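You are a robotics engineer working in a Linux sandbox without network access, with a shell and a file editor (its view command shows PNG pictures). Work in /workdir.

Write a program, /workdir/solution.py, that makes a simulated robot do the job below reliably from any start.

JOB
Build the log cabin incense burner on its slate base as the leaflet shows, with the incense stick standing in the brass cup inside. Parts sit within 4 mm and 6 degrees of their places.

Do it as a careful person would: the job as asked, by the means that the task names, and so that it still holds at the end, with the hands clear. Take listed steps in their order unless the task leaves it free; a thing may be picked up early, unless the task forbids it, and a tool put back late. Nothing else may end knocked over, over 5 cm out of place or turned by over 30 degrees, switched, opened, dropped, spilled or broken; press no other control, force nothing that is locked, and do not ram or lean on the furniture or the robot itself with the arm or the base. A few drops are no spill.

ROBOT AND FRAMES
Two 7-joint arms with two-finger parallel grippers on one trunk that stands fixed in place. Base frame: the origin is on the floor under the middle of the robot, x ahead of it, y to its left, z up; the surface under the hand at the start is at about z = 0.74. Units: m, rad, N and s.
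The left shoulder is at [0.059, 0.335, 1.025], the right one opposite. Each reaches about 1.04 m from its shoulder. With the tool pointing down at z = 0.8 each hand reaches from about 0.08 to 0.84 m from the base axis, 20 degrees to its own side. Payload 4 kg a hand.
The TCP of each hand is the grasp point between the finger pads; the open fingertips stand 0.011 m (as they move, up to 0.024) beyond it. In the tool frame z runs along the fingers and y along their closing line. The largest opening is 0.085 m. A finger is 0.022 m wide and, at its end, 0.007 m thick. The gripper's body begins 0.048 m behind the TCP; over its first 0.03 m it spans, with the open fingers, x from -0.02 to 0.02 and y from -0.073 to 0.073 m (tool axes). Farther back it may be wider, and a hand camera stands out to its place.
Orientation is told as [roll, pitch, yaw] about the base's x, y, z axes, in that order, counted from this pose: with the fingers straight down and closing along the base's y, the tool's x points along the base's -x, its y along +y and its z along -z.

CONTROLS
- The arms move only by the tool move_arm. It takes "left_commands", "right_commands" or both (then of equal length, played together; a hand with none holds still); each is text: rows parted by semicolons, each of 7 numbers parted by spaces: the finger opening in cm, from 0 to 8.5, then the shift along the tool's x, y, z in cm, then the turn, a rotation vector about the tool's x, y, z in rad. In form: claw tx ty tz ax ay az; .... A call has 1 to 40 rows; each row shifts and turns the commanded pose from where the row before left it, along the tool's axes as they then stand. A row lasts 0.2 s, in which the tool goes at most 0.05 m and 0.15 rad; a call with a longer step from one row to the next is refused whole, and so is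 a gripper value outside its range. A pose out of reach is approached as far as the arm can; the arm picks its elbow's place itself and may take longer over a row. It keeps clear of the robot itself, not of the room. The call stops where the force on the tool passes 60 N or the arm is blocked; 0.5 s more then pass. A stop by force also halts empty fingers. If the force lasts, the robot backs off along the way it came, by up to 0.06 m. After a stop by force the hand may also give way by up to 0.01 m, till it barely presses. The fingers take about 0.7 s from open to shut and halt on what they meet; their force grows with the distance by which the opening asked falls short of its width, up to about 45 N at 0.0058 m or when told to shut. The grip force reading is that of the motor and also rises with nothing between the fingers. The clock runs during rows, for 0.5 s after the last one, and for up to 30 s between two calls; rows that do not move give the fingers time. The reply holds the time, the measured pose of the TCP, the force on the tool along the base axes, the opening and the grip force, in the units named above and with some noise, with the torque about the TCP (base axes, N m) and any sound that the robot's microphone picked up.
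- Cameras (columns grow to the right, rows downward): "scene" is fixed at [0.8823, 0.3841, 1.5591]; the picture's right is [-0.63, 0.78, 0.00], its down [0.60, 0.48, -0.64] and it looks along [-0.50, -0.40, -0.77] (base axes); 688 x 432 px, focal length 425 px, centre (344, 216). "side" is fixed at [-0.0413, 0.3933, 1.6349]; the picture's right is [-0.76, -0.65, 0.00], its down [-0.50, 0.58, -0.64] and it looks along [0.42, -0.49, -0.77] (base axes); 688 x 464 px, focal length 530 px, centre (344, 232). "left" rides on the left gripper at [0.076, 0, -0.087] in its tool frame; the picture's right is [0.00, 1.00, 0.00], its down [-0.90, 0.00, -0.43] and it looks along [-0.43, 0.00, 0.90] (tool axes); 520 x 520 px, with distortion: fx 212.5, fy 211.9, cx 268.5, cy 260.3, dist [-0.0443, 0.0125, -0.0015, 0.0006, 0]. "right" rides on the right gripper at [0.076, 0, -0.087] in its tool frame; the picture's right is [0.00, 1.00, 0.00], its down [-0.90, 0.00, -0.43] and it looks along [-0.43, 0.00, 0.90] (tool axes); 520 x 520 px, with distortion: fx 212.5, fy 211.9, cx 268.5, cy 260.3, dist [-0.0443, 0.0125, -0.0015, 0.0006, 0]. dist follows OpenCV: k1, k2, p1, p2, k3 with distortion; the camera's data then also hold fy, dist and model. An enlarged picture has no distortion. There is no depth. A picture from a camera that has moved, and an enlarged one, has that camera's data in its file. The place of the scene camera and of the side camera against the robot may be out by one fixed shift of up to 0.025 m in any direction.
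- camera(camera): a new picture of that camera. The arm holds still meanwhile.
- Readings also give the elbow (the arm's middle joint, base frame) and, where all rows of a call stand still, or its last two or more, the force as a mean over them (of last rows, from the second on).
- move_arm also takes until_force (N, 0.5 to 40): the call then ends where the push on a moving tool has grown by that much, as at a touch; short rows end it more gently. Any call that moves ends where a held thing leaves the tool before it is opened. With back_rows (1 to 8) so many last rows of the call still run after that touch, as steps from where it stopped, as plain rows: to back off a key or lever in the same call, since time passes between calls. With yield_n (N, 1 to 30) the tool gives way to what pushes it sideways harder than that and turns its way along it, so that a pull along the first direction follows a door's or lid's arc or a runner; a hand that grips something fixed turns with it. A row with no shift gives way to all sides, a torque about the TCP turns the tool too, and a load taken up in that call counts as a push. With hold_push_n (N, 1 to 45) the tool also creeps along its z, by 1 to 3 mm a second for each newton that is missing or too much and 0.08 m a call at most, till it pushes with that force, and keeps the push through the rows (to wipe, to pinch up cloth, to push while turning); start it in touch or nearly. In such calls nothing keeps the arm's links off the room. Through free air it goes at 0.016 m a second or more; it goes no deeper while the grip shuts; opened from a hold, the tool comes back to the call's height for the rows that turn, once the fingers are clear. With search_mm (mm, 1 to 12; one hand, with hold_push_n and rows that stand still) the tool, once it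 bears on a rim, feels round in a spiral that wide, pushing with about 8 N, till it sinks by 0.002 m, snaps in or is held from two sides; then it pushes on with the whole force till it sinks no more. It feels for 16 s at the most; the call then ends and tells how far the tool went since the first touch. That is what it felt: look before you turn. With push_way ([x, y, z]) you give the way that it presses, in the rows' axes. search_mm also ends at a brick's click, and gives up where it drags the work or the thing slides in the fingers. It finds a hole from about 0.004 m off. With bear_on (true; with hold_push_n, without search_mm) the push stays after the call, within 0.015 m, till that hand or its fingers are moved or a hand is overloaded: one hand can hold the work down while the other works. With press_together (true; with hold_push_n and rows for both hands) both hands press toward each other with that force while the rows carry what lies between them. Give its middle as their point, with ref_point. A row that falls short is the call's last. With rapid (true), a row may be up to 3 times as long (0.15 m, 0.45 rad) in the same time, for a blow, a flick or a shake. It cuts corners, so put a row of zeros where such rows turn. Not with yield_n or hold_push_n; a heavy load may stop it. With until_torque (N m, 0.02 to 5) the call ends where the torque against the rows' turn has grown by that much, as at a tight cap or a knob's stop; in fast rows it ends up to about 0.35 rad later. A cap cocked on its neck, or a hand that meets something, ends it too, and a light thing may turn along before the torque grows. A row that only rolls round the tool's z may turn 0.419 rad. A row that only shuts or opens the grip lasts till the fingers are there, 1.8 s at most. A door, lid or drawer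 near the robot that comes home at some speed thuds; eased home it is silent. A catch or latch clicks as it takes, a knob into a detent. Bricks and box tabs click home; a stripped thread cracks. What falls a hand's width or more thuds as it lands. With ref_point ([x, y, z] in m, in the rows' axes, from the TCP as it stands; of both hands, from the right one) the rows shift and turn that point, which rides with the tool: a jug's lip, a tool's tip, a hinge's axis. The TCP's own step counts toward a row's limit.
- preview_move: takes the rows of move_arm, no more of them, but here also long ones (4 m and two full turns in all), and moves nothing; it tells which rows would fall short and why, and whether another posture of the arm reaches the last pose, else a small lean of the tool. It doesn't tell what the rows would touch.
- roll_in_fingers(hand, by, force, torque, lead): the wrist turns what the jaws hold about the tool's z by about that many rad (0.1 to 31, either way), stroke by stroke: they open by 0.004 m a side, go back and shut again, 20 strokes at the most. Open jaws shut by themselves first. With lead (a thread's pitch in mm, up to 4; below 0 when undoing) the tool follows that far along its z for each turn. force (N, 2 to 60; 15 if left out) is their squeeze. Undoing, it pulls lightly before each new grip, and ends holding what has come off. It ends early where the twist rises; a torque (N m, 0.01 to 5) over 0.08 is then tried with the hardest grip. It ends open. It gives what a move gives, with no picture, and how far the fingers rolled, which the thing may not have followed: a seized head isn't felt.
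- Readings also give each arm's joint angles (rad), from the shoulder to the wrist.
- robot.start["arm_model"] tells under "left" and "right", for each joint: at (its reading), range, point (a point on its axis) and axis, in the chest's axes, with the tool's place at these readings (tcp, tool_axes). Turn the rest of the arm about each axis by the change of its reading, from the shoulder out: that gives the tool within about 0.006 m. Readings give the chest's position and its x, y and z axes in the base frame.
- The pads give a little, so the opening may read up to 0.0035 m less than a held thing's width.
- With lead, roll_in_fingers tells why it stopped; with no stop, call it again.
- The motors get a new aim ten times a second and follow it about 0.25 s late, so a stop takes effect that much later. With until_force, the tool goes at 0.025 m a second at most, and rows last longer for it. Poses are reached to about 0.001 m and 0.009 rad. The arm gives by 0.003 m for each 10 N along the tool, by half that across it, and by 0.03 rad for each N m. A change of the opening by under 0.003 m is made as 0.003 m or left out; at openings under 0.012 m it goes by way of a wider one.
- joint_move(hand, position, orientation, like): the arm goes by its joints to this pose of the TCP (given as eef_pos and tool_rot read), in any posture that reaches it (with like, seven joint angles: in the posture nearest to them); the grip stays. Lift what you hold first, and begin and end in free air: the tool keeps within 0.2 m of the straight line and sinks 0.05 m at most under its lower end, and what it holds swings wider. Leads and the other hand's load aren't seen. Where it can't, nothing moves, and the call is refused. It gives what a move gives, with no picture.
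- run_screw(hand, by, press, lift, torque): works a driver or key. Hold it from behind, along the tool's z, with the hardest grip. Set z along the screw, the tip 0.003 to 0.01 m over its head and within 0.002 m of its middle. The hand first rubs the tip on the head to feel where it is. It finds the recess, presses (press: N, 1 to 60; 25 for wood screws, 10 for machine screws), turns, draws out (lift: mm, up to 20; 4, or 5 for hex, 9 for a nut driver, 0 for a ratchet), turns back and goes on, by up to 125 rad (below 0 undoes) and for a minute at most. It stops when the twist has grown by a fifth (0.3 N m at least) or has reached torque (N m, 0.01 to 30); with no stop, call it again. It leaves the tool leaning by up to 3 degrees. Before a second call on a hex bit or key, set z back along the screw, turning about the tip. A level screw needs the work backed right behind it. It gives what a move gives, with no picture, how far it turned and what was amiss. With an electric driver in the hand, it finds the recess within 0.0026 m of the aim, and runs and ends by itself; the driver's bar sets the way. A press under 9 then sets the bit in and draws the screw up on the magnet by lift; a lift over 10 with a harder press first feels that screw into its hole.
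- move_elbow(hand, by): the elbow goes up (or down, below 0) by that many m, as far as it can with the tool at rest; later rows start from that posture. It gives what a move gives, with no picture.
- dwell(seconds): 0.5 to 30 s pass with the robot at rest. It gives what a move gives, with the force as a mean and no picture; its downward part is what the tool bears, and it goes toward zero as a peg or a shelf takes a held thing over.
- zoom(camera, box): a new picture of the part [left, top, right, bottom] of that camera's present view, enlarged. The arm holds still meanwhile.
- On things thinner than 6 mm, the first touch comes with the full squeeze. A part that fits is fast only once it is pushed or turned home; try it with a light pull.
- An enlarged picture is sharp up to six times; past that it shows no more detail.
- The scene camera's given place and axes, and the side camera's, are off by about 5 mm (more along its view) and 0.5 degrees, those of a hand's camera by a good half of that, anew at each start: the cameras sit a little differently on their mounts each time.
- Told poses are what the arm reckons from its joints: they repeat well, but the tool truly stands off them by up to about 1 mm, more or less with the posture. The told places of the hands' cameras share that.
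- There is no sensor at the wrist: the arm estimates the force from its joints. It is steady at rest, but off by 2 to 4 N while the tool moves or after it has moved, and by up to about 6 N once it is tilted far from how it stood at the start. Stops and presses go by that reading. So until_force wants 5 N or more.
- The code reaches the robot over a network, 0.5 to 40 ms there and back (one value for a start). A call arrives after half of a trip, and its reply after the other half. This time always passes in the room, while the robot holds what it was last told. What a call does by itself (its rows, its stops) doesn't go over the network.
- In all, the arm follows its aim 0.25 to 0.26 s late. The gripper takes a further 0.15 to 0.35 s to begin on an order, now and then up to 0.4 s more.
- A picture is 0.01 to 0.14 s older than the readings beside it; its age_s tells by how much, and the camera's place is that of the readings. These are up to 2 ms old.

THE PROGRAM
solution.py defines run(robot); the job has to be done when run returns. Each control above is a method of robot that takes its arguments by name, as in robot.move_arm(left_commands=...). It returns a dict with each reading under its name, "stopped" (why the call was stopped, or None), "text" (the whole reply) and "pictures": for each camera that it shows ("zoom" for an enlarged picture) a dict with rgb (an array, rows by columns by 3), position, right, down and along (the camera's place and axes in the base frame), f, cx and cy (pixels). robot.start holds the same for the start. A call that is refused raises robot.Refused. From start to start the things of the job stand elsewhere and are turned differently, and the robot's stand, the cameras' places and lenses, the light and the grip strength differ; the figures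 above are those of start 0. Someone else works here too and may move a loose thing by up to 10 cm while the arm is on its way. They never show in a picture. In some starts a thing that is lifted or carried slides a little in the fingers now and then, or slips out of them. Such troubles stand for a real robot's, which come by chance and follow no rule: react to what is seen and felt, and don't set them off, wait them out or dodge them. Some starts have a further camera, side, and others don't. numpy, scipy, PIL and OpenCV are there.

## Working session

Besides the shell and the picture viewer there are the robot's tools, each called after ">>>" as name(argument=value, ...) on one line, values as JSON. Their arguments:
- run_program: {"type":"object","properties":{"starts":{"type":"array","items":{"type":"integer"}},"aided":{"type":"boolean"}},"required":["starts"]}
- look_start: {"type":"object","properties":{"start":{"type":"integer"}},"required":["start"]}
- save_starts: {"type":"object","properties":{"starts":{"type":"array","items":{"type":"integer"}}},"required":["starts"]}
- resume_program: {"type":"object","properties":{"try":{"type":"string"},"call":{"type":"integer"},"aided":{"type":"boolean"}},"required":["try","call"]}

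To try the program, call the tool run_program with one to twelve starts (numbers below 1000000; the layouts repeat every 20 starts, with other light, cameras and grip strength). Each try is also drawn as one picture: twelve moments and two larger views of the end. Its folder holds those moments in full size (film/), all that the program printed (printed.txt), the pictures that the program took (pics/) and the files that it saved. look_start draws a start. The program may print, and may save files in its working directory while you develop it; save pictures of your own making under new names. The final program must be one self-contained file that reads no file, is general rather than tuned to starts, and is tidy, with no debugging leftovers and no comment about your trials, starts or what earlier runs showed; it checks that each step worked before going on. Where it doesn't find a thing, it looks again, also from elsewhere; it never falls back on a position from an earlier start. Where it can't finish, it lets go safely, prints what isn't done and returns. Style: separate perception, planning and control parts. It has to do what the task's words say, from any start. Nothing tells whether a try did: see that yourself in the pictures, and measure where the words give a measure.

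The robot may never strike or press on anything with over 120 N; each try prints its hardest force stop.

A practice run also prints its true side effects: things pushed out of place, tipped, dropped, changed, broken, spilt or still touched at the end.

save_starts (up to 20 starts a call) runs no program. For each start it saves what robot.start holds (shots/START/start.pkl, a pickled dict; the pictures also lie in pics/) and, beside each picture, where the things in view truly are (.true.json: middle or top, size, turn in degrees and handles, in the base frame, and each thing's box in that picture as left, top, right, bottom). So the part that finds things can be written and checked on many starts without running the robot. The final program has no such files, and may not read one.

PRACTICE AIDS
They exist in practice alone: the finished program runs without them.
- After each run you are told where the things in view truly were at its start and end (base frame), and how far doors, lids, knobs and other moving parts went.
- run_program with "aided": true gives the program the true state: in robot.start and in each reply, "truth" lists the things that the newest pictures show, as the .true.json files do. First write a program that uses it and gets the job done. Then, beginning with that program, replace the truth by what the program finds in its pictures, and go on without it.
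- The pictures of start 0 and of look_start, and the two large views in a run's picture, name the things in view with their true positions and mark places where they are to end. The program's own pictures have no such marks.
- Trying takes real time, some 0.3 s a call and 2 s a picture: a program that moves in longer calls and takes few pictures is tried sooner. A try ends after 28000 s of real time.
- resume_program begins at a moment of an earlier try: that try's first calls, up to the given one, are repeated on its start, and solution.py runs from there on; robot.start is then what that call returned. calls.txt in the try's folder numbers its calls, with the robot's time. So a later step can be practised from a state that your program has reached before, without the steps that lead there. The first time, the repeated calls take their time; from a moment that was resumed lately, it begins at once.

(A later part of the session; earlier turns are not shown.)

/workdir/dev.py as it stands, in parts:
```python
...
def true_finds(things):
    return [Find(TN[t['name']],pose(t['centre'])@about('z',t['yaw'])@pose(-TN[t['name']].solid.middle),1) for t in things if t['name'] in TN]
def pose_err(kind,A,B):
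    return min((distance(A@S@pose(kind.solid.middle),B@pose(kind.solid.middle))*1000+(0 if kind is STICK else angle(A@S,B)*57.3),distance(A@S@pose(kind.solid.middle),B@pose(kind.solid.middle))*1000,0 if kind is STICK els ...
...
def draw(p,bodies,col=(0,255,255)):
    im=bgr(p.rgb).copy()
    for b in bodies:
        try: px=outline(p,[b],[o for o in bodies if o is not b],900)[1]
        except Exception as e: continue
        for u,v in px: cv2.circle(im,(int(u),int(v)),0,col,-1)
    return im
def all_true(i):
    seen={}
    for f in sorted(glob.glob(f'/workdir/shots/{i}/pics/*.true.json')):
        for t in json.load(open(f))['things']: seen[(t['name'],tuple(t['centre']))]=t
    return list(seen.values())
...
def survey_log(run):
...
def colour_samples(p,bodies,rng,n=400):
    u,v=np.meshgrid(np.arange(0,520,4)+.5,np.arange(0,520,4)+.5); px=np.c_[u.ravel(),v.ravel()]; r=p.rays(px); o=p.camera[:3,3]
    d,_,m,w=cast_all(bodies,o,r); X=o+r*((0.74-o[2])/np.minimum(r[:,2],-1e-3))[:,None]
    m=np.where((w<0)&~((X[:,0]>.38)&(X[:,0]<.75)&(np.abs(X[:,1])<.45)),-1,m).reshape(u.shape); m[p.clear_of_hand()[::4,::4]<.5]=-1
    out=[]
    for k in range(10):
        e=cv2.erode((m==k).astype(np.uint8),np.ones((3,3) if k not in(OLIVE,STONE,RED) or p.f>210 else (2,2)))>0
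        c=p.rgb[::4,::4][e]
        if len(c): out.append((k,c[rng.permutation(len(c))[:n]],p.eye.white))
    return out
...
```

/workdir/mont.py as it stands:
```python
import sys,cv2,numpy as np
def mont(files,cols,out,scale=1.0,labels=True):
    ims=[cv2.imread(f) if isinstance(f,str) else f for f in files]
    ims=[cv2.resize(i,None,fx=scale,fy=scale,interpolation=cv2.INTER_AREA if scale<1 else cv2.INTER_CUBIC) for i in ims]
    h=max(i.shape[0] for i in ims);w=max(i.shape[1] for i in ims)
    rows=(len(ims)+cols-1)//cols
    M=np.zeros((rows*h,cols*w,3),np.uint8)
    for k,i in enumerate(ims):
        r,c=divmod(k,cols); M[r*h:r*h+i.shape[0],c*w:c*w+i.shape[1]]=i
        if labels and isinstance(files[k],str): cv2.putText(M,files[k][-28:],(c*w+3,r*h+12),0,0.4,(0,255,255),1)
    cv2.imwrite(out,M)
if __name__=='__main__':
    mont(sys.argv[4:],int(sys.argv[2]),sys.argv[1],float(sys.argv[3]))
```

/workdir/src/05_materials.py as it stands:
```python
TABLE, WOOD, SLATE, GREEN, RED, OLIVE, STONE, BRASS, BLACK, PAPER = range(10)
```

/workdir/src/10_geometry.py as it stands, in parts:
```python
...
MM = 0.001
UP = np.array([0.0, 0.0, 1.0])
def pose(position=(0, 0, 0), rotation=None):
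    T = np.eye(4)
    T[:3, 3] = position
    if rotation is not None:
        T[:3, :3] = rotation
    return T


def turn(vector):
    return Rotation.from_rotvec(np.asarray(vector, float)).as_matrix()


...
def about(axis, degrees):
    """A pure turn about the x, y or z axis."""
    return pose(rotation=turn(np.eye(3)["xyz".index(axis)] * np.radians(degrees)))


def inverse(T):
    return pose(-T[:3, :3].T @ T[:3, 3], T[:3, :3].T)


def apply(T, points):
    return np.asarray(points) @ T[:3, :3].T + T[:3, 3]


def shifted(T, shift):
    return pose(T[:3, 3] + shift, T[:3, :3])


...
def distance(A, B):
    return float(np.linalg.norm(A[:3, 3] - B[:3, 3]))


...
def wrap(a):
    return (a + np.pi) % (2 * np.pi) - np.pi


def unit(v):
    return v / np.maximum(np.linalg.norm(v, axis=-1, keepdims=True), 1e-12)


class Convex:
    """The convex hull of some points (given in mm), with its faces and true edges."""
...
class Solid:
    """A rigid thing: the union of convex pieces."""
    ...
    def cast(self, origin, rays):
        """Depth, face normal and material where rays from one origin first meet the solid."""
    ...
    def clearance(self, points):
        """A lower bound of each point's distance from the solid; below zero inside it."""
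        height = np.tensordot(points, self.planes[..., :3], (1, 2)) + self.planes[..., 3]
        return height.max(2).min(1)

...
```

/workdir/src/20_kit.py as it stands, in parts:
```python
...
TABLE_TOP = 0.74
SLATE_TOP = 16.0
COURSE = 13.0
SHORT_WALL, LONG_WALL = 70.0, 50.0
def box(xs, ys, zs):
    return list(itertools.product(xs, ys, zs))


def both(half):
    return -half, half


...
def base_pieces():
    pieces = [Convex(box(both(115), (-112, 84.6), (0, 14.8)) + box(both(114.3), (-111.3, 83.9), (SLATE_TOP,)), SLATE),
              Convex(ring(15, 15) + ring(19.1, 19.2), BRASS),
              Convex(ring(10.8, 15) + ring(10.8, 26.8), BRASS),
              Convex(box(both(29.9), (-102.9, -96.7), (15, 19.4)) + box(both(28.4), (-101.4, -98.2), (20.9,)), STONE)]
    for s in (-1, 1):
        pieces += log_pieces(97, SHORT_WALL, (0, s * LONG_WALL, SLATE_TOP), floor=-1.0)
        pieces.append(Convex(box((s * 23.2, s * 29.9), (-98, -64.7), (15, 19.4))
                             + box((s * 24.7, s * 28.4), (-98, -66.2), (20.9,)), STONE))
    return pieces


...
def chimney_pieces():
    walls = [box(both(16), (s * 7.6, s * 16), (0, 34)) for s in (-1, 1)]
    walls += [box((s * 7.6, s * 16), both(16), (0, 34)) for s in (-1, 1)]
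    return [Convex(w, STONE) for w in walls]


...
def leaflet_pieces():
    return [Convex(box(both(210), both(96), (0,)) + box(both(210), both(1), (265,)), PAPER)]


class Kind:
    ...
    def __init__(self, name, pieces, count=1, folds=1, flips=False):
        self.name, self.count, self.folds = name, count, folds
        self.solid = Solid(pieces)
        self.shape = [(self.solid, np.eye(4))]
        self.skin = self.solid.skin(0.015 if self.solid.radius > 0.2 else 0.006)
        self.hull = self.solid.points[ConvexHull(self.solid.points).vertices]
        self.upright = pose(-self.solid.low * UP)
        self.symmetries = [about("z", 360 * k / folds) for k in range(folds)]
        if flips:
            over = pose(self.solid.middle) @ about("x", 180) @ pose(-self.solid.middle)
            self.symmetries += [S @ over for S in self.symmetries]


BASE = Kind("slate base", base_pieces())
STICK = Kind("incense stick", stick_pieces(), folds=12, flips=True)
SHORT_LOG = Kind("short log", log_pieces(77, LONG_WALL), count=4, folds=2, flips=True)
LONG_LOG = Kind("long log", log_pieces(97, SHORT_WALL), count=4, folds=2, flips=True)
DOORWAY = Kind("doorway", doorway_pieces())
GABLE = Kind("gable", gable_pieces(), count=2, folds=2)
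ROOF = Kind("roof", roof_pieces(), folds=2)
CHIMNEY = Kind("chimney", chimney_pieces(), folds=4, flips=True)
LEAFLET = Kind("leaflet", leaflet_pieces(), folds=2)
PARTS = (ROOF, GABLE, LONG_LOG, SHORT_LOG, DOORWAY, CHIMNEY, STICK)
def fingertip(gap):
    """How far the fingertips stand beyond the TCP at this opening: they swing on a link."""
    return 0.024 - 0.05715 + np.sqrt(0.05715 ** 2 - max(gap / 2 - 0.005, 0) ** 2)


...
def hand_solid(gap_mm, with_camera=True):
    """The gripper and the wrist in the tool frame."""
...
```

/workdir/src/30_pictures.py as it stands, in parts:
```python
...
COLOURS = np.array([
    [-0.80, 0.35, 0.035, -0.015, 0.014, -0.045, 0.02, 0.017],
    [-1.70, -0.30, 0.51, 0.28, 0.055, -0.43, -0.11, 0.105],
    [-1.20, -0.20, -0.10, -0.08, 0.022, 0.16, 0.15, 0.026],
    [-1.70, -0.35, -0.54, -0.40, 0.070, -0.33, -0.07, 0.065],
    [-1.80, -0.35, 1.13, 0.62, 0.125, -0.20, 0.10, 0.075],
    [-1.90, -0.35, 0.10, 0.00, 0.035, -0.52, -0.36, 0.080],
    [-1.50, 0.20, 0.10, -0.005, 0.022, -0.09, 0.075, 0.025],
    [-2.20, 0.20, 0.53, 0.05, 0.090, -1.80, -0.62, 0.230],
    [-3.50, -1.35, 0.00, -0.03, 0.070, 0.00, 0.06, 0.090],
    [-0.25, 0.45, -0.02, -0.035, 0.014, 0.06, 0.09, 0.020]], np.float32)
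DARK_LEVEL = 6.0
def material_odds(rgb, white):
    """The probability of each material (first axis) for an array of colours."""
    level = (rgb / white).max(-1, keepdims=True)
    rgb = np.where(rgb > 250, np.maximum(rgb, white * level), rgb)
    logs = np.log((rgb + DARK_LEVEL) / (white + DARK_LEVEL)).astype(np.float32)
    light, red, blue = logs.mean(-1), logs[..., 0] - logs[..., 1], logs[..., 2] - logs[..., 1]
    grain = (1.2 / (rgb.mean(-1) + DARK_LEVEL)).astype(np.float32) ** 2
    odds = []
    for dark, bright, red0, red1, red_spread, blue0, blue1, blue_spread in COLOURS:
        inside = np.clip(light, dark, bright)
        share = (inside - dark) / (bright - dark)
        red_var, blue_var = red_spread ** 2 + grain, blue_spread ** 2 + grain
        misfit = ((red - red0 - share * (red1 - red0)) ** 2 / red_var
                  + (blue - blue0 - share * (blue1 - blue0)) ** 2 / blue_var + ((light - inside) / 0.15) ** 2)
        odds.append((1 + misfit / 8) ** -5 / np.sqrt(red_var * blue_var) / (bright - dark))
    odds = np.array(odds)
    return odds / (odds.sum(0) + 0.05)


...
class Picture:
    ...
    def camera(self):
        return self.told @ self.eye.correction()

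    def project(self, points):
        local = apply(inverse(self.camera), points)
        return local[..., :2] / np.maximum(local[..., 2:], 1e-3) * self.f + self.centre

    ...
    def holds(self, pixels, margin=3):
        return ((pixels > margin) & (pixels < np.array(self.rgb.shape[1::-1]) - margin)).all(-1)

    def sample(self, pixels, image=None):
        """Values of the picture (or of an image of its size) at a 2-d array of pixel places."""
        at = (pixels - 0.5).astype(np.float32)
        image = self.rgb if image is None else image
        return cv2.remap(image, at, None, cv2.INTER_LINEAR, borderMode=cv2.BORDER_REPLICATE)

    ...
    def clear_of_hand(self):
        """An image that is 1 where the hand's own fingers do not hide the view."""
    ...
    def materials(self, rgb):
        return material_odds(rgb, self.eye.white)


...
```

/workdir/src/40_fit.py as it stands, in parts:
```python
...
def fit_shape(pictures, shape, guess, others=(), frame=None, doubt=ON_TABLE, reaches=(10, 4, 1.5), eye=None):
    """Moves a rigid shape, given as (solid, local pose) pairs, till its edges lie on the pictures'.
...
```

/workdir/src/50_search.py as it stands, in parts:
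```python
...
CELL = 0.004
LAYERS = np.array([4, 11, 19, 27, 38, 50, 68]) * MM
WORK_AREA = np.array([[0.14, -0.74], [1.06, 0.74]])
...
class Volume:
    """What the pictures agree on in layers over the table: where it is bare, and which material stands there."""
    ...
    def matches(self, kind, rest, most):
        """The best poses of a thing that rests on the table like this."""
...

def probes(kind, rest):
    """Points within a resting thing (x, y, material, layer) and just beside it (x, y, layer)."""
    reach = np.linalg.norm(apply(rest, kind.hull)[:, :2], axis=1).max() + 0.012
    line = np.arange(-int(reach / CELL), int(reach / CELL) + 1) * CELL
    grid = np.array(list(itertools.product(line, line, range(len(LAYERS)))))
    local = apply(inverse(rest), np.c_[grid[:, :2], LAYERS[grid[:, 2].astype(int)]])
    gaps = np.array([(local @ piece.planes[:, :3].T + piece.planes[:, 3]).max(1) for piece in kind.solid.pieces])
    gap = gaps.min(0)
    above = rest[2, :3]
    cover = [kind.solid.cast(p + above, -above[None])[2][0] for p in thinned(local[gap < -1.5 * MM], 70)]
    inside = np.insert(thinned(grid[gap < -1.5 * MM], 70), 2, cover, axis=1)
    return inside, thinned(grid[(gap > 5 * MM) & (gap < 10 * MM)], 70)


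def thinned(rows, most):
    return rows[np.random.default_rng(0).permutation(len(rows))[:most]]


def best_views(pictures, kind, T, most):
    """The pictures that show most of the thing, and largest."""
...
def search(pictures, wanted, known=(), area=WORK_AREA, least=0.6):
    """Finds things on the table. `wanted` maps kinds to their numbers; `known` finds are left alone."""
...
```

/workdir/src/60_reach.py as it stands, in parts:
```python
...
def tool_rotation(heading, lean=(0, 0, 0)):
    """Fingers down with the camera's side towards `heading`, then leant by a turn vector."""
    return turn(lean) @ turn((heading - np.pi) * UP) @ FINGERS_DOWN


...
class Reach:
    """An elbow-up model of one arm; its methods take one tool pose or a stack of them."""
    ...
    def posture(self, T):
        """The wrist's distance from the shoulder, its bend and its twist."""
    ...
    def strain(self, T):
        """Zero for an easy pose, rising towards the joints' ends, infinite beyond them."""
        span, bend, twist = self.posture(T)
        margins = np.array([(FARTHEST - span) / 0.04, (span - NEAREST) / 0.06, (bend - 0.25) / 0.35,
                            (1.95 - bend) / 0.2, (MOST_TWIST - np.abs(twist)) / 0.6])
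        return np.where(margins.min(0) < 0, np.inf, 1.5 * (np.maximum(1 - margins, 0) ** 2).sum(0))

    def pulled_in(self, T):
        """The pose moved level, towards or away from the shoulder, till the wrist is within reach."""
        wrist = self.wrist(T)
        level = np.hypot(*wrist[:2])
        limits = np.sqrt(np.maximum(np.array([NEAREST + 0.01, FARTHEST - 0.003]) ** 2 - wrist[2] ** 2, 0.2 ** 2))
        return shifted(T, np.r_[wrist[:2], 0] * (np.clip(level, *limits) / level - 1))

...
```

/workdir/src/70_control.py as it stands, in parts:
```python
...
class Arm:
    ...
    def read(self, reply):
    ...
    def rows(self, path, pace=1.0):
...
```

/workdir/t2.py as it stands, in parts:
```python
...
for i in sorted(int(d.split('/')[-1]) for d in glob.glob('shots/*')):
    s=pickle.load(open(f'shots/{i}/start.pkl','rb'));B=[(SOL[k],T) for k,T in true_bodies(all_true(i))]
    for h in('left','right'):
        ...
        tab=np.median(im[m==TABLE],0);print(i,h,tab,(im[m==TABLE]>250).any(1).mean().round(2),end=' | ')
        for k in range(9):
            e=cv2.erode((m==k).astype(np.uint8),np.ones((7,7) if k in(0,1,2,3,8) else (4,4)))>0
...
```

```bash
cd /workdir && python3 - <<'E'
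import re
def sub(f,a,b,n=1):
    s=open(f).read(); assert a in s,(f,a); open(f,'w').write(s.replace(a,b))
sub('src/05_materials.py','BLACK, PAPER = range(10)','BLACK = range(9)')
sub('src/20_kit.py',', PAPER)]',', STONE)]')
sub('src/20_kit.py','return [Convex(w, STONE) for w in walls]','return [Convex(w, STONE) for w in walls] + [Convex(box(both(7.6), both(7.6), (0.2, 33.8)), BLACK)]')
sub('src/30_pictures.py','''    [-3.50, -1.35, 0.00, -0.03, 0.070, 0.00, 0.06, 0.090],
    [-0.25, 0.45, -0.02, -0.035, 0.014, 0.06, 0.09, 0.020]], np.float32)''','''    [-3.50, -1.35, 0.03, 0.00, 0.080, -0.02, 0.03, 0.100]], np.float32)''')
sub('src/30_pictures.py','[-1.50, 0.20, 0.10, -0.005, 0.022, -0.09, 0.075, 0.025]','[-1.20, 0.40, 0.09, -0.025, 0.022, -0.06, 0.105, 0.026]')
sub('src/30_pictures.py','rgb > 250, np.maximum','rgb > 244, np.maximum')
sub('src/20_kit.py','''        self.hull = self.solid.points[ConvexHull(self.solid.points).vertices]
''','''        self.hull = Solid([Convex(self.solid.points[ConvexHull(self.solid.points).vertices] / MM, TABLE)])
''')
s=open('src/50_search.py').read()
i=s.index('def probes');j=s.index('def thinned')
s=s[:i]+'''def probes(kind, rest):
    """Points within a resting thing (x, y, material, layer) and just beside it (x, y, layer)."""
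    reach = np.linalg.norm(apply(rest, kind.hull.points)[:, :2], axis=1).max() + 0.012
    line = np.arange(-int(reach / CELL), int(reach / CELL) + 1) * CELL
    grid = thinned(np.array(list(itertools.product(line, line, range(len(LAYERS))))), 12000)
    local = apply(inverse(rest), np.c_[grid[:, :2], LAYERS[grid[:, 2].astype(int)]])
    gap = kind.hull.clearance(local)
    inside = np.flatnonzero((kind.solid.clearance(local) < -1.0 * MM) & (gap > -0.014))
    inside = inside[np.argsort(np.arange(len(inside)) / np.bincount(grid[inside, 2].astype(int))[grid[inside, 2].astype(int)] ** -0.5)][:80]
    up = rest[2, :3]
    cover = [kind.solid.cast(point + up, -up[None])[2][0] for point in local[inside]]
    return np.insert(grid[inside], 2, cover, axis=1), grid[(gap > 4 * MM) & (gap < 9 * MM)][:80]


'''+s[j:]
s=s.replace('''    inside = inside[np.argsort(np.arange(len(inside)) / np.bincount(grid[inside, 2].astype(int))[grid[inside, 2].astype(int)] ** -0.5)][:80]
''','').replace("& (gap > -0.014))\n","& (gap > -0.014))[:80]\n")
open('src/50_search.py','w').write(s)
sub('dev.py','for k in range(10)','for k in range(9)')
E
cat > t7.py <<'E'
from dev import *
for run in sys.argv[1:]:
    P,truth,base=survey_log(run); W=[p for p in P if p.f<210]; t1=time.time()
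    F=search(W,{k:k.count for k in (LEAFLET,*PARTS)},[base],least=0.3)
    err=lambda f:min([pose_err(f.kind,f.pose,t.pose) for t in truth if t.kind is f.kind]+[(999,0)])
    print(run,'t %.1f'%(time.time()-t1),len(F),*['%s %.2f %.0f/%.0f;'%(f.kind.name.split()[0],f.score,*err(f)) for f in F if f.score<0.8 or err(f)[0]>3])
    missed=[t for t in truth if t.kind is not BASE and not any(f.kind is t.kind and pose_err(f.kind,f.pose,t.pose)[0]<5 for f in F)]
    if missed: V=Volume(W,WORK_AREA)
    for t in missed:
        M=V.matches(t.kind,t.kind.upright,12); e=[pose_err(t.kind,m,t.pose) for m in M]
        k=int(np.argmin([a+b for a,b in e])) if e else None
        print('   missed',t.kind.name,np.round(t.pose[:2,3],2),'rank',k,e and np.round(e[k]),'fit from truth %.2f'%fit_shape(best_views(W,t.kind,t.pose,3) or W[:1],t.kind.shape,t.pose,reaches=(10,5,2.5)).score)
mont([draw(p,[(f.kind.solid,f.pose) for f in F+[base]]) for p in W][-4:],2,'m1.png')
E
python3 t7.py 007_start0 007_start1 007_start2 007_start3 008_start4 008_start5
```

```text
007_start0 t 3.5 14 long 0.75 0/0; leaflet 0.74 1/0; chimney 0.71 0/0; long 0.70 2/0;
   missed short log [ 0.25 -0.28] rank 6 [109.  71.] fit from truth 0.65
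007_start1 t 3.4 13 doorway 0.79 2/1; leaflet 0.58 98/1; chimney 0.57 1/1;
   missed short log [ 0.39 -0.23] rank 0 [124.  80.] fit from truth 0.82
   missed gable [0.82 0.31] rank 1 [140.  61.] fit from truth 0.91
   missed leaflet [ 0.86 -0.02] rank 0 [20.  2.] fit from truth 0.83
007_start2 t 3.6 14 long 0.79 1/0; long 0.75 2/0; short 0.72 1/0; doorway 0.69 1/1; long 0.67 2/0; leaflet 0.56 2/0;
   missed chimney [ 0.32 -0.05] rank 10 [433.  15.] fit from truth 0.49
007_start3 t 3.4 14 long 0.77 1/0; long 0.75 1/0; chimney 0.69 1/0;
   missed gable [0.81 0.25] rank 1 [128.  65.] fit from truth 0.90
008_start4 t 3.7 14 chimney 0.66 1/1; leaflet 0.38 150/1;
   missed long log [0.29 0.36] rank 2 [68.  5.] fit from truth 0.67
   missed leaflet [0.86 0.05] rank 0 [25.  6.] fit from truth 0.61
008_start5 t 3.6 15 short 0.75 0/0; long 0.73 2/0; doorway 0.71 2/1; long 0.67 4/1; chimney 0.61 1/0; leaflet 0.46 4/0;
```

```bash
cd /workdir && cat > t11.py <<'E'
from dev import *
ims=[]
for run in sys.argv[1:]:
    P,truth,base=survey_log(run); W=[p for p in P if p.f<210]; V=Volume(W,WORK_AREA)
    for k in (1,):
        im=np.dstack([V.stuff[STONE,k],V.bare[k]*.5,V.stuff[WOOD,k]])[::-1,::-1]; ims.append(cv2.resize((im*255).astype(np.uint8),None,fx=2,fy=2))
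mont(ims,2,'m1.png')
E
python3 t11.py 007_start0 007_start1 007_start2 008_start4
```

```text
(no output)
```

View /workdir/m1.png

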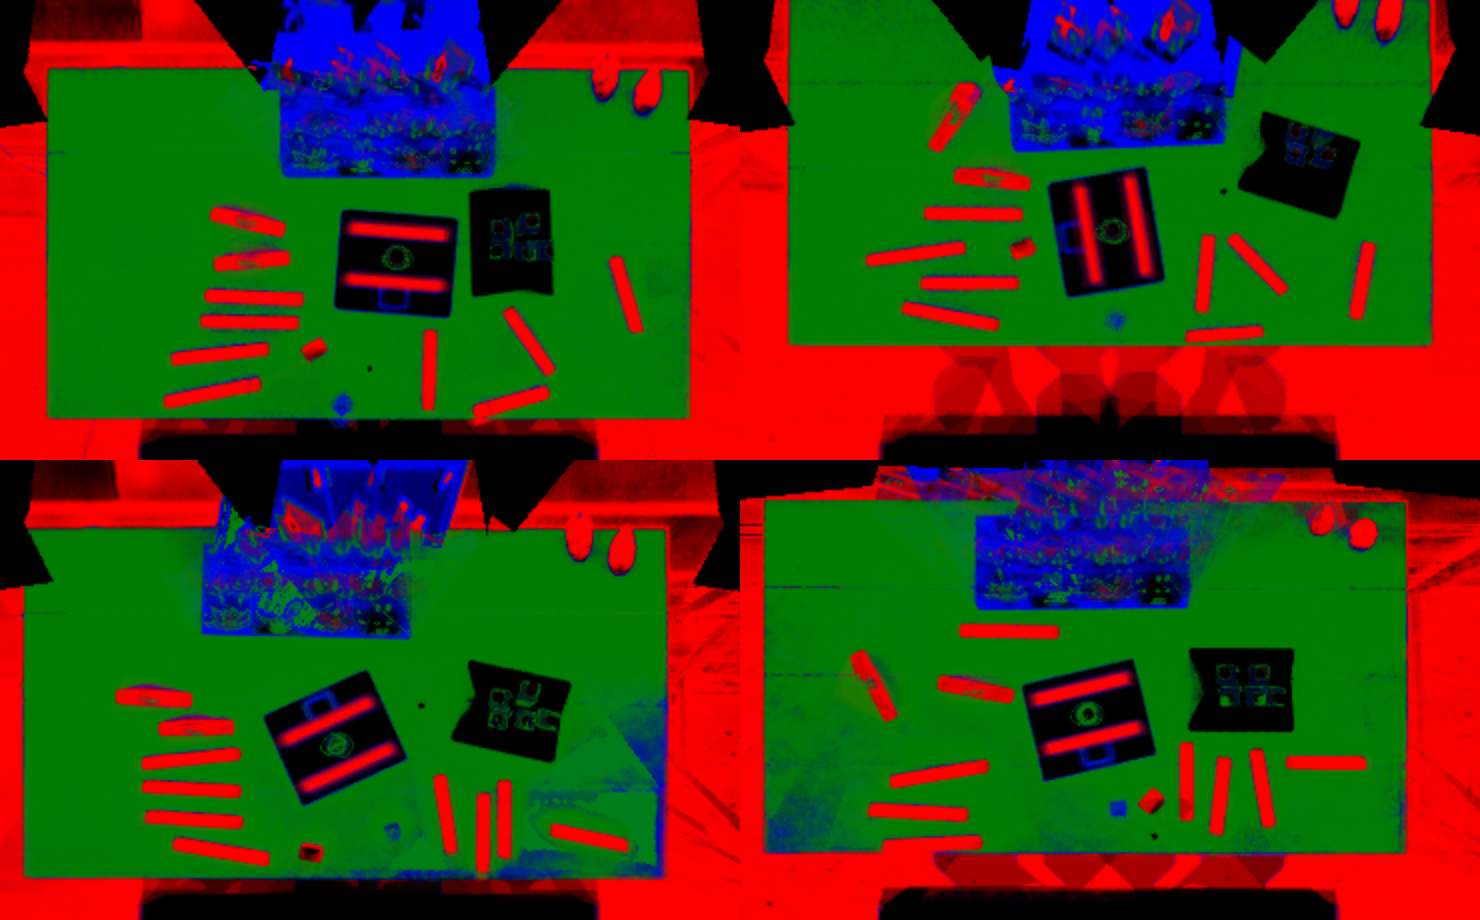

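```bash
cd /workdir && cat > src/50_search.py <<'E'


# ---------------------------------------------------------------------------
# Perception: searching the table
# ---------------------------------------------------------------------------

CELL = 0.004
LAYERS = np.array([4, 11, 19, 29, 40, 52, 68]) * MM
WORK_AREA = np.array([[0.1, -0.8], [1.1, 0.8]])
BARE = len(COLOURS)
Find = collections.namedtuple("Find", "kind pose score")


class Volume:
    """What the pictures agree on in layers over the table: which material stands where, and where it is bare."""

    def __init__(self, pictures, area):
        self.xs, self.ys = (np.arange(low, high, CELL) for low, high in area.T)
        flat = np.stack(np.meshgrid(self.xs, self.ys, indexing="ij"), -1)
        self.cells = np.zeros((BARE + 1, len(LAYERS), *flat.shape[:2]), np.float32)
        stuff, bare = self.cells[:BARE], self.cells[BARE]
        views = np.zeros_like(bare)
        for picture in pictures:
            odds = picture.materials(cv2.GaussianBlur(picture.rgb, (0, 0), 0.7))
            for k, height in enumerate(LAYERS):
                pixels = picture.project(np.dstack([flat, np.full(flat.shape[:2], TABLE_TOP + height)]))
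                seen = picture.holds(pixels) * picture.sample(pixels, picture.clear_of_hand())
                shows = np.array([picture.sample(pixels, image) for image in odds]) * seen
                bare[k] = np.maximum(bare[k], shows[TABLE])
                stuff[:, k] += shows
                views[k] += seen
        stuff *= (1 - 0.7 * bare) / np.maximum(views, 0.5)

    def table_outline(self):
        """The lowest and highest x and y of the table top."""
        top = cv2.morphologyEx((self.cells[BARE, 0] > 0.5).astype(np.uint8), cv2.MORPH_OPEN, np.ones((5, 5)))
        xs, ys = self.xs[top.sum(1) > 0.15 / CELL], self.ys[top.sum(0) > 0.1 / CELL]
        return np.array([[xs[0], ys[0]], [xs[-1], ys[-1]]]) if len(xs) and len(ys) else WORK_AREA

    def keep_to(self, table):
        """Takes all beyond the table top for empty."""
        x_off = (self.xs < table[0, 0] - 0.012) | (self.xs > table[1, 0] + 0.012)
        y_off = (self.ys < table[0, 1] - 0.012) | (self.ys > table[1, 1] + 0.012)
        off = x_off[:, None] | y_off
        self.cells[:BARE, :, off] = 0
        self.cells[BARE][:, ndimage.binary_dilation(off, iterations=3)] = 0.7

    def matches(self, kind, rest, most):
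        """The best poses of a thing that rests on the table like this."""
        inside, outside = probes(kind, rest)
        pad = int(2 * kind.solid.radius / CELL) + 6
        size = self.cells.shape[2:]
        padded = functools.cache(lambda channel, layer: np.pad(self.cells[channel, layer], pad))

        def agreement(groups, heading, floor):
            product = np.ones(size, np.float32)
            for channel, points in groups:
                total = np.zeros(size, np.float32)
                cells = np.round(points[:, :2] @ turn(heading * UP)[:2, :2].T / CELL).astype(int) + pad
                for (i, j), layer in zip(cells, points[:, 2].astype(int)):
                    total += padded(channel, layer)[i:i + size[0], j:j + size[1]]
                product *= floor + total / len(points)
            return product ** (1 / len(groups))

        span = 2 * np.pi / (kind.folds if rest[2, 2] > 0.99 else 1)
        peaks = []
        for heading in np.linspace(0, span, int(span * min(kind.solid.radius, 0.15) / 0.008) + 1, endpoint=False):
            score = agreement(inside, heading, 0.01) * agreement(outside, heading, 0.15)
            i, j = np.nonzero((score > 0.06) & (score == cv2.dilate(score, np.ones((5, 5), np.uint8))))
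            peaks += zip(score[i, j], self.xs[i], self.ys[j], np.full(len(i), heading))
        chosen = []
        for score, x, y, heading in sorted(peaks, reverse=True):
            if len(chosen) == most or (chosen and score < 0.3 * chosen[0][0]):
                break
            if not any(np.hypot(x - u, y - v) < 0.018 and abs(wrap((heading - h) * 2 * np.pi / span)) < 2 / span
                       for _, u, v, h in chosen):
                chosen.append((score, x, y, heading))
        return [pose((x, y, TABLE_TOP), turn(heading * UP)) @ rest for _, x, y, heading in chosen]


def probes(kind, rest):
    """Points (x, y, layer) within a resting thing, by the material over them, and beside it, by side."""
    corners = apply(rest, kind.hull.points)[:, :2]
    low, high = corners.min(0), corners.max(0)
    xs, ys = (np.arange(np.floor(a / CELL) - 3, b / CELL + 3) * CELL for a, b in zip(low, high))
    grid = thinned(np.array(list(itertools.product(xs, ys, range(len(LAYERS))))), 12000)
    local = apply(inverse(rest), np.c_[grid[:, :2], LAYERS[grid[:, 2].astype(int)]])
    gap = kind.hull.clearance(local)
    within = np.flatnonzero((kind.solid.clearance(local) < -1.0 * MM) & (gap > -0.014))[:90]
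    up = rest[2, :3]
    cover = np.array([kind.solid.cast(point + up, -up[None])[2][0] for point in local[within]])
    inside = [(material, grid[within[cover == material]]) for material in set(cover) if np.sum(cover == material) > 5]
    beside = grid[(gap > 4 * MM) & (gap < 9 * MM) & (grid[:, 2] < 4)]
    side = np.c_[low - beside[:, :2], beside[:, :2] - high].argmax(1)
    return inside, [(BARE, beside[side == k][:14]) for k in set(side)]


def thinned(rows, most):
    return rows[np.random.default_rng(0).permutation(len(rows))[:most]]


def best_views(pictures, kind, T, most):
    """The pictures that show most of the thing, and largest."""
    points = apply(T, thinned(kind.skin, 60))
    worth = []
    for picture in pictures:
        pixels = picture.project(points)
        share = np.mean(picture.holds(pixels) * picture.sample(pixels[None], picture.clear_of_hand())[0])
        steep = unit(picture.camera[:3, 3] - T[:3, 3])[2]
        worth.append((share > 0.25) * share ** 2 * steep * picture.f / distance(picture.camera, T))
    return [pictures[k] for k in np.argsort(worth)[::-1][:most] if worth[k] > 0.15 * max(worth)]


def clash(a, b):
    """Whether two finds claim the same room."""
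    def share(inner, outer):
        points = apply(inverse(outer.pose) @ inner.pose, thinned(inner.kind.skin, 150))
        return np.mean(outer.kind.solid.clearance(0.9 * points + 0.1 * points.mean(0)) < -0.5 * MM)
    return distance(a.pose, b.pose) < a.kind.solid.radius + b.kind.solid.radius and max(share(a, b), share(b, a)) > 0.1


def solids(finds):
    return [(find.kind.solid, find.pose) for find in finds]


def search(pictures, volume, wanted, known=()):
    """Finds things on the table. `wanted` maps kinds to their numbers; `known` finds are left alone."""
    def fitted(find, others, reaches):
        views = best_views(pictures, find.kind, find.pose, 3)
        fit = fit_shape(views, find.kind.shape, find.pose, solids(others), reaches=reaches)
        return Find(find.kind, fit.pose, fit.score)

    candidates = []
    for kind, count in wanted.items():
        guesses = [Find(kind, T, 0.0) for T in volume.matches(kind, kind.upright, 3 * count + 5)]
        candidates += [fitted(guess, known, (14, 7, 3) if kind.solid.radius > 0.12 else (8, 4, 2.5))
                       for guess in guesses if not any(clash(guess, find) for find in known)]
    found = []
    for find in sorted(candidates, key=lambda find: -find.score):
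        if (find.score > 0.3 and sum(other.kind is find.kind for other in found) < wanted[find.kind]
                and not any(clash(find, other) for other in [*known, *found])):
            found.append(find)
    return [fitted(find, [*known, *found[:k], *found[k + 1:]], (4, 2.5)) for k, find in enumerate(found)]
E
sed -i 's/\[-1.20, 0.40, 0.09, -0.025, 0.022, -0.06, 0.105, 0.026\]/[-1.05, 0.40, 0.08, -0.025, 0.022, -0.045, 0.105, 0.026]/; s/\[-3.50, -1.35, 0.03/[-3.50, -1.25, 0.03/' src/30_pictures.py
cat > t7.py <<'E'
from dev import *
for run in sys.argv[1:]:
    P,truth,base=survey_log(run); W=[p for p in P if p.f<210]; t1=time.time()
    V=Volume(W,WORK_AREA); table=V.table_outline(); V.keep_to(table)
    F=search(W,V,{k:k.count for k in (LEAFLET,*PARTS)},[base])
    err=lambda f:min([pose_err(f.kind,f.pose,t.pose) for t in truth if t.kind is f.kind]+[(999,0)])
    print(run,'t %.1f'%(time.time()-t1),np.round(table.ravel(),2),len(F),*['%s %.2f %.0f/%.0f;'%(f.kind.name.split()[0],f.score,*err(f)) for f in F if f.score<0.8 or err(f)[0]>3])
    missed=[t for t in truth if t.kind is not BASE and not any(f.kind is t.kind and pose_err(f.kind,f.pose,t.pose)[0]<6 for f in F)]
    for t in missed:
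        M=V.matches(t.kind,t.kind.upright,22); e=[pose_err(t.kind,m,t.pose) for m in M]
        k=int(np.argmin([a+b for a,b in e])) if e else None
        print('   missed',t.kind.name,np.round(t.pose[:2,3],2),'rank',k,e and np.round(e[k]),'fit from truth %.2f'%fit_shape(best_views(W,t.kind,t.pose,3) or W[:1],t.kind.shape,t.pose,reaches=(10,5,2.5)).score)
mont([draw(p,[(f.kind.solid,f.pose) for f in F+[base]]) for p in W][-4:],2,'m1.png')
E
python3 t7.py 007_start0 007_start1 007_start2 007_start3 008_start4 008_start5
```

```text
007_start0 t 4.4 [ 0.22 -0.64  0.93  0.64] 15 long 0.75 1/0; leaflet 0.74 2/0; chimney 0.70 1/0; long 0.70 2/0; short 0.67 1/0;
007_start1 t 4.6 [ 0.37 -0.65  1.07  0.64] 15 doorway 0.78 2/1; leaflet 0.68 1/0; chimney 0.56 1/0; gable 0.48 900/82;
   missed gable [0.82 0.31] rank 0 [143.  61.] fit from truth 0.91
007_start2 t 4.6 [ 0.22 -0.6   0.93  0.69] 14 long 0.80 1/0; long 0.74 2/0; short 0.72 1/0; doorway 0.69 1/1; long 0.66 2/0; leaflet 0.63 3/0;
   missed chimney [ 0.32 -0.05] rank 5 [106.   0.] fit from truth 0.54
007_start3 t 4.6 [ 0.32 -0.7   1.02  0.6 ] 14 long 0.78 2/0; long 0.74 1/0; chimney 0.70 2/1; gable 0.49 477/20;
   missed gable [0.81 0.25] rank 8 [11. 14.] fit from truth 0.90
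   missed leaflet [ 0.87 -0.08] rank 20 [8. 1.] fit from truth 0.72
008_start4 t 5.2 [ 0.27 -0.6   0.98  0.69] 15 chimney 0.65 1/1; leaflet 0.64 2/0; long 0.67 2/0;
008_start5 t 4.8 [ 0.22 -0.7   1.05  0.59] 15 doorway 0.72 2/1; long 0.71 2/0; long 0.68 4/1; chimney 0.61 1/0; leaflet 0.47 2/0;
```

```bash
cd /workdir && cat > src/62_scene.py <<'E'


# ---------------------------------------------------------------------------
# Planning: the leaflet's steps and the state of the table
# ---------------------------------------------------------------------------

Slot = collections.namedtuple("Slot", "kind place entry")


def slot(kind, x, y, z, turned=0, entry=(0, 0, 20)):
    """A part's place on the base, and the offset from which it is let down (mm, degrees)."""
    return Slot(kind, pose(np.array([x, y, z]) * MM) @ about("z", turned), np.array(entry) * MM)


def course(number):
    height = SLATE_TOP + number * COURSE
    if number % 2:
        return [slot(SHORT_LOG, x, 0, height, 90) for x in both(SHORT_WALL)]
    return [slot(LONG_LOG, 0, y, height) for y in both(LONG_WALL)]


WALL_TOP = SLATE_TOP + 4 * COURSE
STEPS = [[slot(STICK, 0, 0, 18.5, entry=(0, 0, 15))],
         course(1), course(2), course(3), course(4),
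         [slot(DOORWAY, 0, -80.7, SLATE_TOP, entry=(0, -3, 12))],
         [slot(GABLE, x, 0, WALL_TOP, 90) for x in both(SHORT_WALL)],
         [slot(ROOF, 0, 0, 76.5, entry=(0, 0, 22))],
         [slot(CHIMNEY, 0, 0, 76.5 + 78)]]


class Scene:
    """What is believed to stand where."""

    def __init__(self):
        self.table = WORK_AREA
        self.base = None
        self.built = []
        self.loose = []

    def cabin(self):
        """The base and what is built on it, as one rigid shape."""
        return BASE.shape + [(kind.solid, place) for kind, place in self.built]

    def finds(self, without=None):
        cabin = [Find(kind, self.base @ place, 1.0) for kind, place in [(BASE, np.eye(4)), *self.built]]
        return [find for find in self.loose if find is not without] + (cabin if self.base is not None else [])

    def cloud(self, without=None):
        return np.vstack([np.empty((0, 3))] + [apply(find.pose, find.kind.skin) for find in self.finds(without)])

    def replace(self, old, new=None):
        self.loose = [find for find in self.loose if find is not old] + ([new] if new else [])
        return new
E
cat > src/64_plan.py <<'E'


# ---------------------------------------------------------------------------
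# Planning: grips and paths
# ---------------------------------------------------------------------------

# Where the pads take a part (mm), its turn from closing along y, the width there, and how far
# below that point the fingers may reach.
GRIP_SPOTS = {STICK: ((0, 0, 22), 0, 14, 9), SHORT_LOG: ((0, 0, 0), 0, 26, 8.5), LONG_LOG: ((0, 0, 0), 0, 26, 8.5),
              DOORWAY: ((0, 4, 46), 90, 37.8, 12), GABLE: ((0, 0, 40), 0, 26, 13), ROOF: ((0, 0, 68), 0, 32, 10),
              CHIMNEY: ((0, 0, 20), 0, 32, 12)}
LEANS = (0, 12, -12, 24, -24, 36)
SIDE_LEANS = (0, 5, -5, 10, -10, 16, -16)
RELEASE_ROOM = 0.008
CARRY_HEIGHT = 0.112
Grip = collections.namedtuple("Grip", "tool pads width cost")
Plan = collections.namedtuple("Plan", "side part grip take opening slot held cost")


@functools.cache
def grips(kind):
    """The ways to hold a part: the tool's pose and the point between the pads, in the part's frame."""
    spot, heading, width, depth = GRIP_SPOTS[kind]
    ways = []
    for flip, lean in itertools.product((0, 180) if kind.folds == 1 else (0,), np.radians(LEANS)):
        R = tool_rotation(np.radians(heading + flip)) @ turn((0, lean, 0))
        beyond = (depth - 11 * abs(np.sin(lean))) / np.cos(lean) * MM
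        pads = pose(np.array(spot) * MM, R)
        tool = pads @ pose((0, 0, beyond - fingertip(width * MM)))
        if hand_solid(round(width + 8)).clearance(apply(inverse(tool), kind.skin)).min() > 1.5 * MM:
            ways.append(Grip(tool, pads, width * MM, (lean / (0.3 if lean > 0 else 0.16)) ** 2))
    return ways


def room(solid, T, cloud):
    """How far a solid at this pose stays from the points; 0.03 m counts as all the room needed."""
    points = apply(inverse(T), cloud)
    near = ((points > solid.low - 0.03) & (points < solid.high + 0.03)).all(1)
    return float(solid.clearance(points[near]).min(initial=0.03))


def lowest(solid, T):
    return (solid.points @ T[2, :3]).min() + T[2, 3] - TABLE_TOP


def hand_room(T, opening, cloud):
    """The hand's room at a pose and on its way straight down to it."""
    hand = hand_solid(round(opening / MM))
    if lowest(hand, T) < 2 * MM:
        return -1.0
    return min(room(hand, shifted(T, rise * UP), cloud) for rise in (0, 0.02, 0.045))


def crowding(gap):
    return np.inf if gap < 0.8 * MM else 6 * max(1 - gap / 0.007, 0) ** 2


def pose_costs(reach, poses):
    raised = poses.copy()
    raised[:, 2, 3] += 0.025
    return np.where(poses[:, 2, 2] < -0.62, np.maximum(reach.strain(poses), reach.strain(raised)), np.inf)


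def takes(part, grip):
    """Tool poses that take a part with this grip, with the pose that it then has in the hand."""
    for S, side in itertools.product(part.kind.symmetries, np.radians(SIDE_LEANS)):
        if side == 0 or part.kind in (GABLE, SHORT_LOG, LONG_LOG):
            take = S @ grip.pads @ pose(rotation=turn((side, 0, 0))) @ inverse(grip.pads) @ grip.tool
            yield take, abs(side)


def plan_move(scene, arms, parts, slots, busy=None):
    """The easiest way for one arm to bring one of the parts to one of the slots, or None."""
    options = []
    for (side, arm), part in itertools.product(arms.items(), parts):
        for grip in grips(part.kind):
            ways, side_leans = zip(*takes(part, grip))
            picks = part.pose @ np.array(ways)
            ends = [(goal, S) for goal in slots for S in part.kind.symmetries]
            places = np.array([scene.base @ goal.place @ S @ grip.tool for goal, S in ends])
            pick_costs = pose_costs(arm.reach, picks) + (np.array(side_leans) / 0.08) ** 2
            twists = arm.reach.posture(picks)[2][:, None]
            costs = (grip.cost + pick_costs[:, None] + pose_costs(arm.reach, places) + 0.6 * (side != busy)
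                     + 0.2 * np.abs(twists - arm.reach.posture(places)[2]) + 0.15 * np.abs(twists - arm.twist))
            options += [(costs[i, j], side, part, grip, ways[i], side_leans[i], *ends[j])
                        for i, j in zip(*np.nonzero(np.isfinite(costs)))]
    clouds = {id(part): scene.cloud(part) for part in parts}
    rooms = {}

    def crowded(part, T, opening):
        key = (T.round(5).tobytes(), opening)
        if key not in rooms:
            rooms[key] = crowding(hand_room(T, opening, clouds[id(part)]))
        return rooms[key]

    best = None
    for cost, side, part, grip, take, side_lean, goal, S in sorted(options, key=lambda option: option[0]):
        if best and cost >= best.cost:
            break
        cost += crowded(part, scene.base @ goal.place @ S @ grip.tool, grip.width + RELEASE_ROOM)
        for spare, penalty in ((0.014, 0.0), (0.008, 0.4)):
            opening = grip.width + spare + (0.05 if part.kind is GABLE else 0.01) * side_lean
            total = cost + penalty + crowded(part, part.pose @ take, opening)
            if total < (best.cost if best else np.inf):
                best = Plan(side, part, grip, take, opening, goal._replace(place=goal.place @ S), inverse(grip.tool), total)
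    return best


def lifted(reach, T, height, bodies):
    """The pose raised till hand and load are this high over the table, and kept within reach."""
    low = min(lowest(solid, T @ local) for solid, local in bodies)
    return reach.pulled_in(shifted(T, max(height - low, 0) * UP))


def route(arm, goal, cloud, load=()):
    """A path up from where the tool is, over all that stands on the table, to a pose above the goal."""
    bodies = [(hand_solid(round(max(arm.opening, arm.gap) / MM)), np.eye(4)), *load]
    sweep = arm.reach.sweep(arm.tool, arm.twist, goal)
    best = None
    for height in CARRY_HEIGHT + np.array([0, 0.025, 0.05, 0.08, 0.12, 0.17]):
        path = [lifted(arm.reach, T, height, bodies) for T in sweep]
        gap = min(room(solid, T @ local, cloud) for T in path for solid, local in bodies)
        if best is None or gap > best[0] + 0.003:
            best = gap, path
        if gap > 0.018:
            break
    rise = best[1][0][2, 3] - arm.tool[2, 3]
    return [arm.reach.pulled_in(shifted(arm.tool, min(rise, 0.03) * UP))] * bool(rise > 0.035) + best[1]
E
cat > t12.py <<'E'
from dev import *
class A: pass
for i in range(20):
    st=pickle.load(open(f'shots/{i}/start.pkl','rb')); arms={}
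    for s in('left','right'): a=A(); a.reach=Reach(st,s); a.twist=0; arms[s]=a
    F=true_finds(all_true(i)); sc=Scene(); sc.base=[f for f in F if f.kind is BASE][0].pose; sc.loose=[f for f in F if f.kind is not BASE]
    if not any(f.kind is LEAFLET for f in F): print('(no leaflet)',end='')
    out=[];busy=None;t=time.time()
    for step in STEPS:
        todo=list(step)
        while todo:
            k=todo[0].kind; p=plan_move(sc,arms,[f for f in sc.loose if f.kind is k],todo,busy)
            if p is None: out.append(k.name+' NONE'); todo.pop(); continue
            todo=[g for g in todo if distance(g.place@pose(k.solid.middle),p.slot.place@pose(k.solid.middle))>0.01]; sc.replace(p.part); sc.built.append((k,p.slot.place)); busy=p.side
            arms[busy].twist=arms[busy].reach.posture(sc.base@p.slot.place@p.grip.tool)[2]
            lean=np.degrees(np.arcsin(p.grip.tool[2,0])); side=np.degrees(np.arcsin((p.part.pose@p.take)[2,1]))
            out.append('%s%s%.1f'%(k.name[0],p.side[0].upper(),p.cost)+('[%.0f,%.0f]'%(lean,side) if abs(lean)+abs(side)>1 else '')+('n' if p.opening<p.grip.width+0.01 else ''))
    print(i,'%.1fs'%(time.time()-t),*out)
E
python3 t12.py
```

```text
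0 0.7s iL1.1 sL0.5 sL0.5 lR0.8 lR0.2 sR0.3 sR1.6 lR0.6 lR1.0[12,0]n dR3.1 gL0.9 gL0.5 rR1.2 cR0.1
(no leaflet)1 0.6s iR1.1 sR0.6 sR1.0 lR0.8[12,0] lL1.0 sL0.2 sL1.1[12,0] lL0.4 lL0.8 dL2.3 gL0.2 gL1.6[12,0] rR1.1 cR0.3
(no leaflet)2 1.0s iR1.1 sL1.2 sL3.0n lR0.8 lR0.8[12,0] sL0.7 sL3.2[24,-0] lL1.3 lL4.7[24,-5] dR3.1 gL0.7 gL0.2 rR0.8 cR0.4
3 0.6s iL1.1 sR1.1 sR0.8 lR0.3 lR0.1 sR0.6 sR0.7 lR1.4[12,0]n lL1.5[12,0] dL2.8[12,0] gL0.3 gL3.9[12,-5] rR0.8 cR0.1
4 0.6s iL1.1 sL0.5 sL0.5 lL0.3 lL0.9 sR1.1 sR0.9 lR0.8[12,0] lR1.9[12,0] dL3.5 gL0.2 gL0.5 rR0.7 cR0.1
5 0.6s iR1.1 sL1.1 sL0.9 lL0.4 lR0.8 sR1.3 sR3.7[-12,5] lR0.2 lR0.2 dR2.6 gL0.9 gL1.2[12,0] rR0.8 cR0.1
6 0.6s iL1.1 sL0.8 sL0.9 lL0.4 lL1.2 sL0.6 sR2.3 lR0.8[12,0] lR1.0[12,0] dR2.9 gL0.8 gL0.4 rR0.9 cR0.3
7 0.6s iR1.1 sR0.9 sR1.2 lR0.2 lR0.3 sR0.7 sL1.1 lL0.3 lL0.5 dL2.6 gL0.3 gL0.9 rR1.1 cR0.8
(no leaflet)8 0.5s iR1.1 sR0.7 sR0.9 lR0.3 lR1.1[12,0] sR0.4 sR1.4 lR0.3 lR1.8[12,0] dR2.9 gL1.2[12,0] gL4.5[24,-0] rR1.0 cR0.7
(no leaflet)9 0.6s iL1.1 sR1.1 sR0.5 lR0.3 lR0.1 sR0.7 sR1.0 lR0.8[12,0] lR1.2[12,0] dR2.6 gL0.7 gL0.5 rR0.8 cR0.6
10 0.6s iR1.1 sR0.6 sR0.7 lR0.3 lR0.5 sR0.3 sR0.4 lL0.9 lL1.0[12,0] dL2.5 gL0.3 gL0.8[12,0] rR0.9 cR0.3
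(no leaflet)11 0.6s iR1.2 sR0.5 sR0.7 lR0.3 lR0.7[12,0] sR0.4 sR0.7 lR0.8[12,0] lL1.0 dR3.3 gL1.1 gR2.1[12,0] rR0.3 cR0.3
12 0.6s iL1.1 sL0.6 sL1.0 lL0.3 lL0.7 sR1.1 sR1.3 lR0.2 lR0.2 dR2.4 gR0.5 gL3.0[0,5] rR0.9 cR0.3
13 0.6s iL1.2 sL0.7 sL0.6 lL0.3 lL1.0 sL0.8 sR1.3 lR0.8[12,0] lR0.7[12,0] dL2.7 gL0.2 gL0.5 rR0.9 cR0.1
(no leaflet)14 0.6s iL1.1 sL0.6 sL0.6 lL0.3 lL0.3 sR1.4n sR1.3 lR0.2 lR0.7[12,0] dR2.9 gL0.9 gL0.4 rR0.9 cR0.3
15 0.8s iL1.2 sR1.2 sR0.7 lR0.3 lR0.3 sR3.5[-12,-0]n sR2.1[-12,-0] lR0.3 lR2.0[12,0] dL3.4 gL0.2 gL0.5 rR0.9 cL0.8
(no leaflet)16 0.6s iL1.1 sL0.7 sL2.0[12,0] lL0.3 lL0.4 sR0.8 sR2.8[-12,-0] lR0.6 lL1.1 dL2.7 gL0.1 gL2.5[12,0] rR1.4[12,0] cL0.7
17 0.6s iL1.2 sL0.7 sL0.7 lL0.3 lL0.6 sR1.0 sR1.3 lR0.3 lR1.0[12,0] dL3.6 gL0.2 gL1.1[12,0] rR1.2 cR0.4
18 0.6s iR1.1 sR0.5 sL1.3 lL0.3 lL0.8 sL0.7 sR2.5[12,0] lR0.3 lR0.4 dR2.3 gL0.8 gL0.5 rR0.9 cR0.6
(no leaflet)19 0.8s iR1.1 sR0.7 sR0.8 lR0.8[12,0] lL1.3 sL0.7[12,0] sR1.0 lL3.1n lL1.4[12,0] dL2.6 gL0.2 gL1.1[12,0] rR0.8 cR0.1
```

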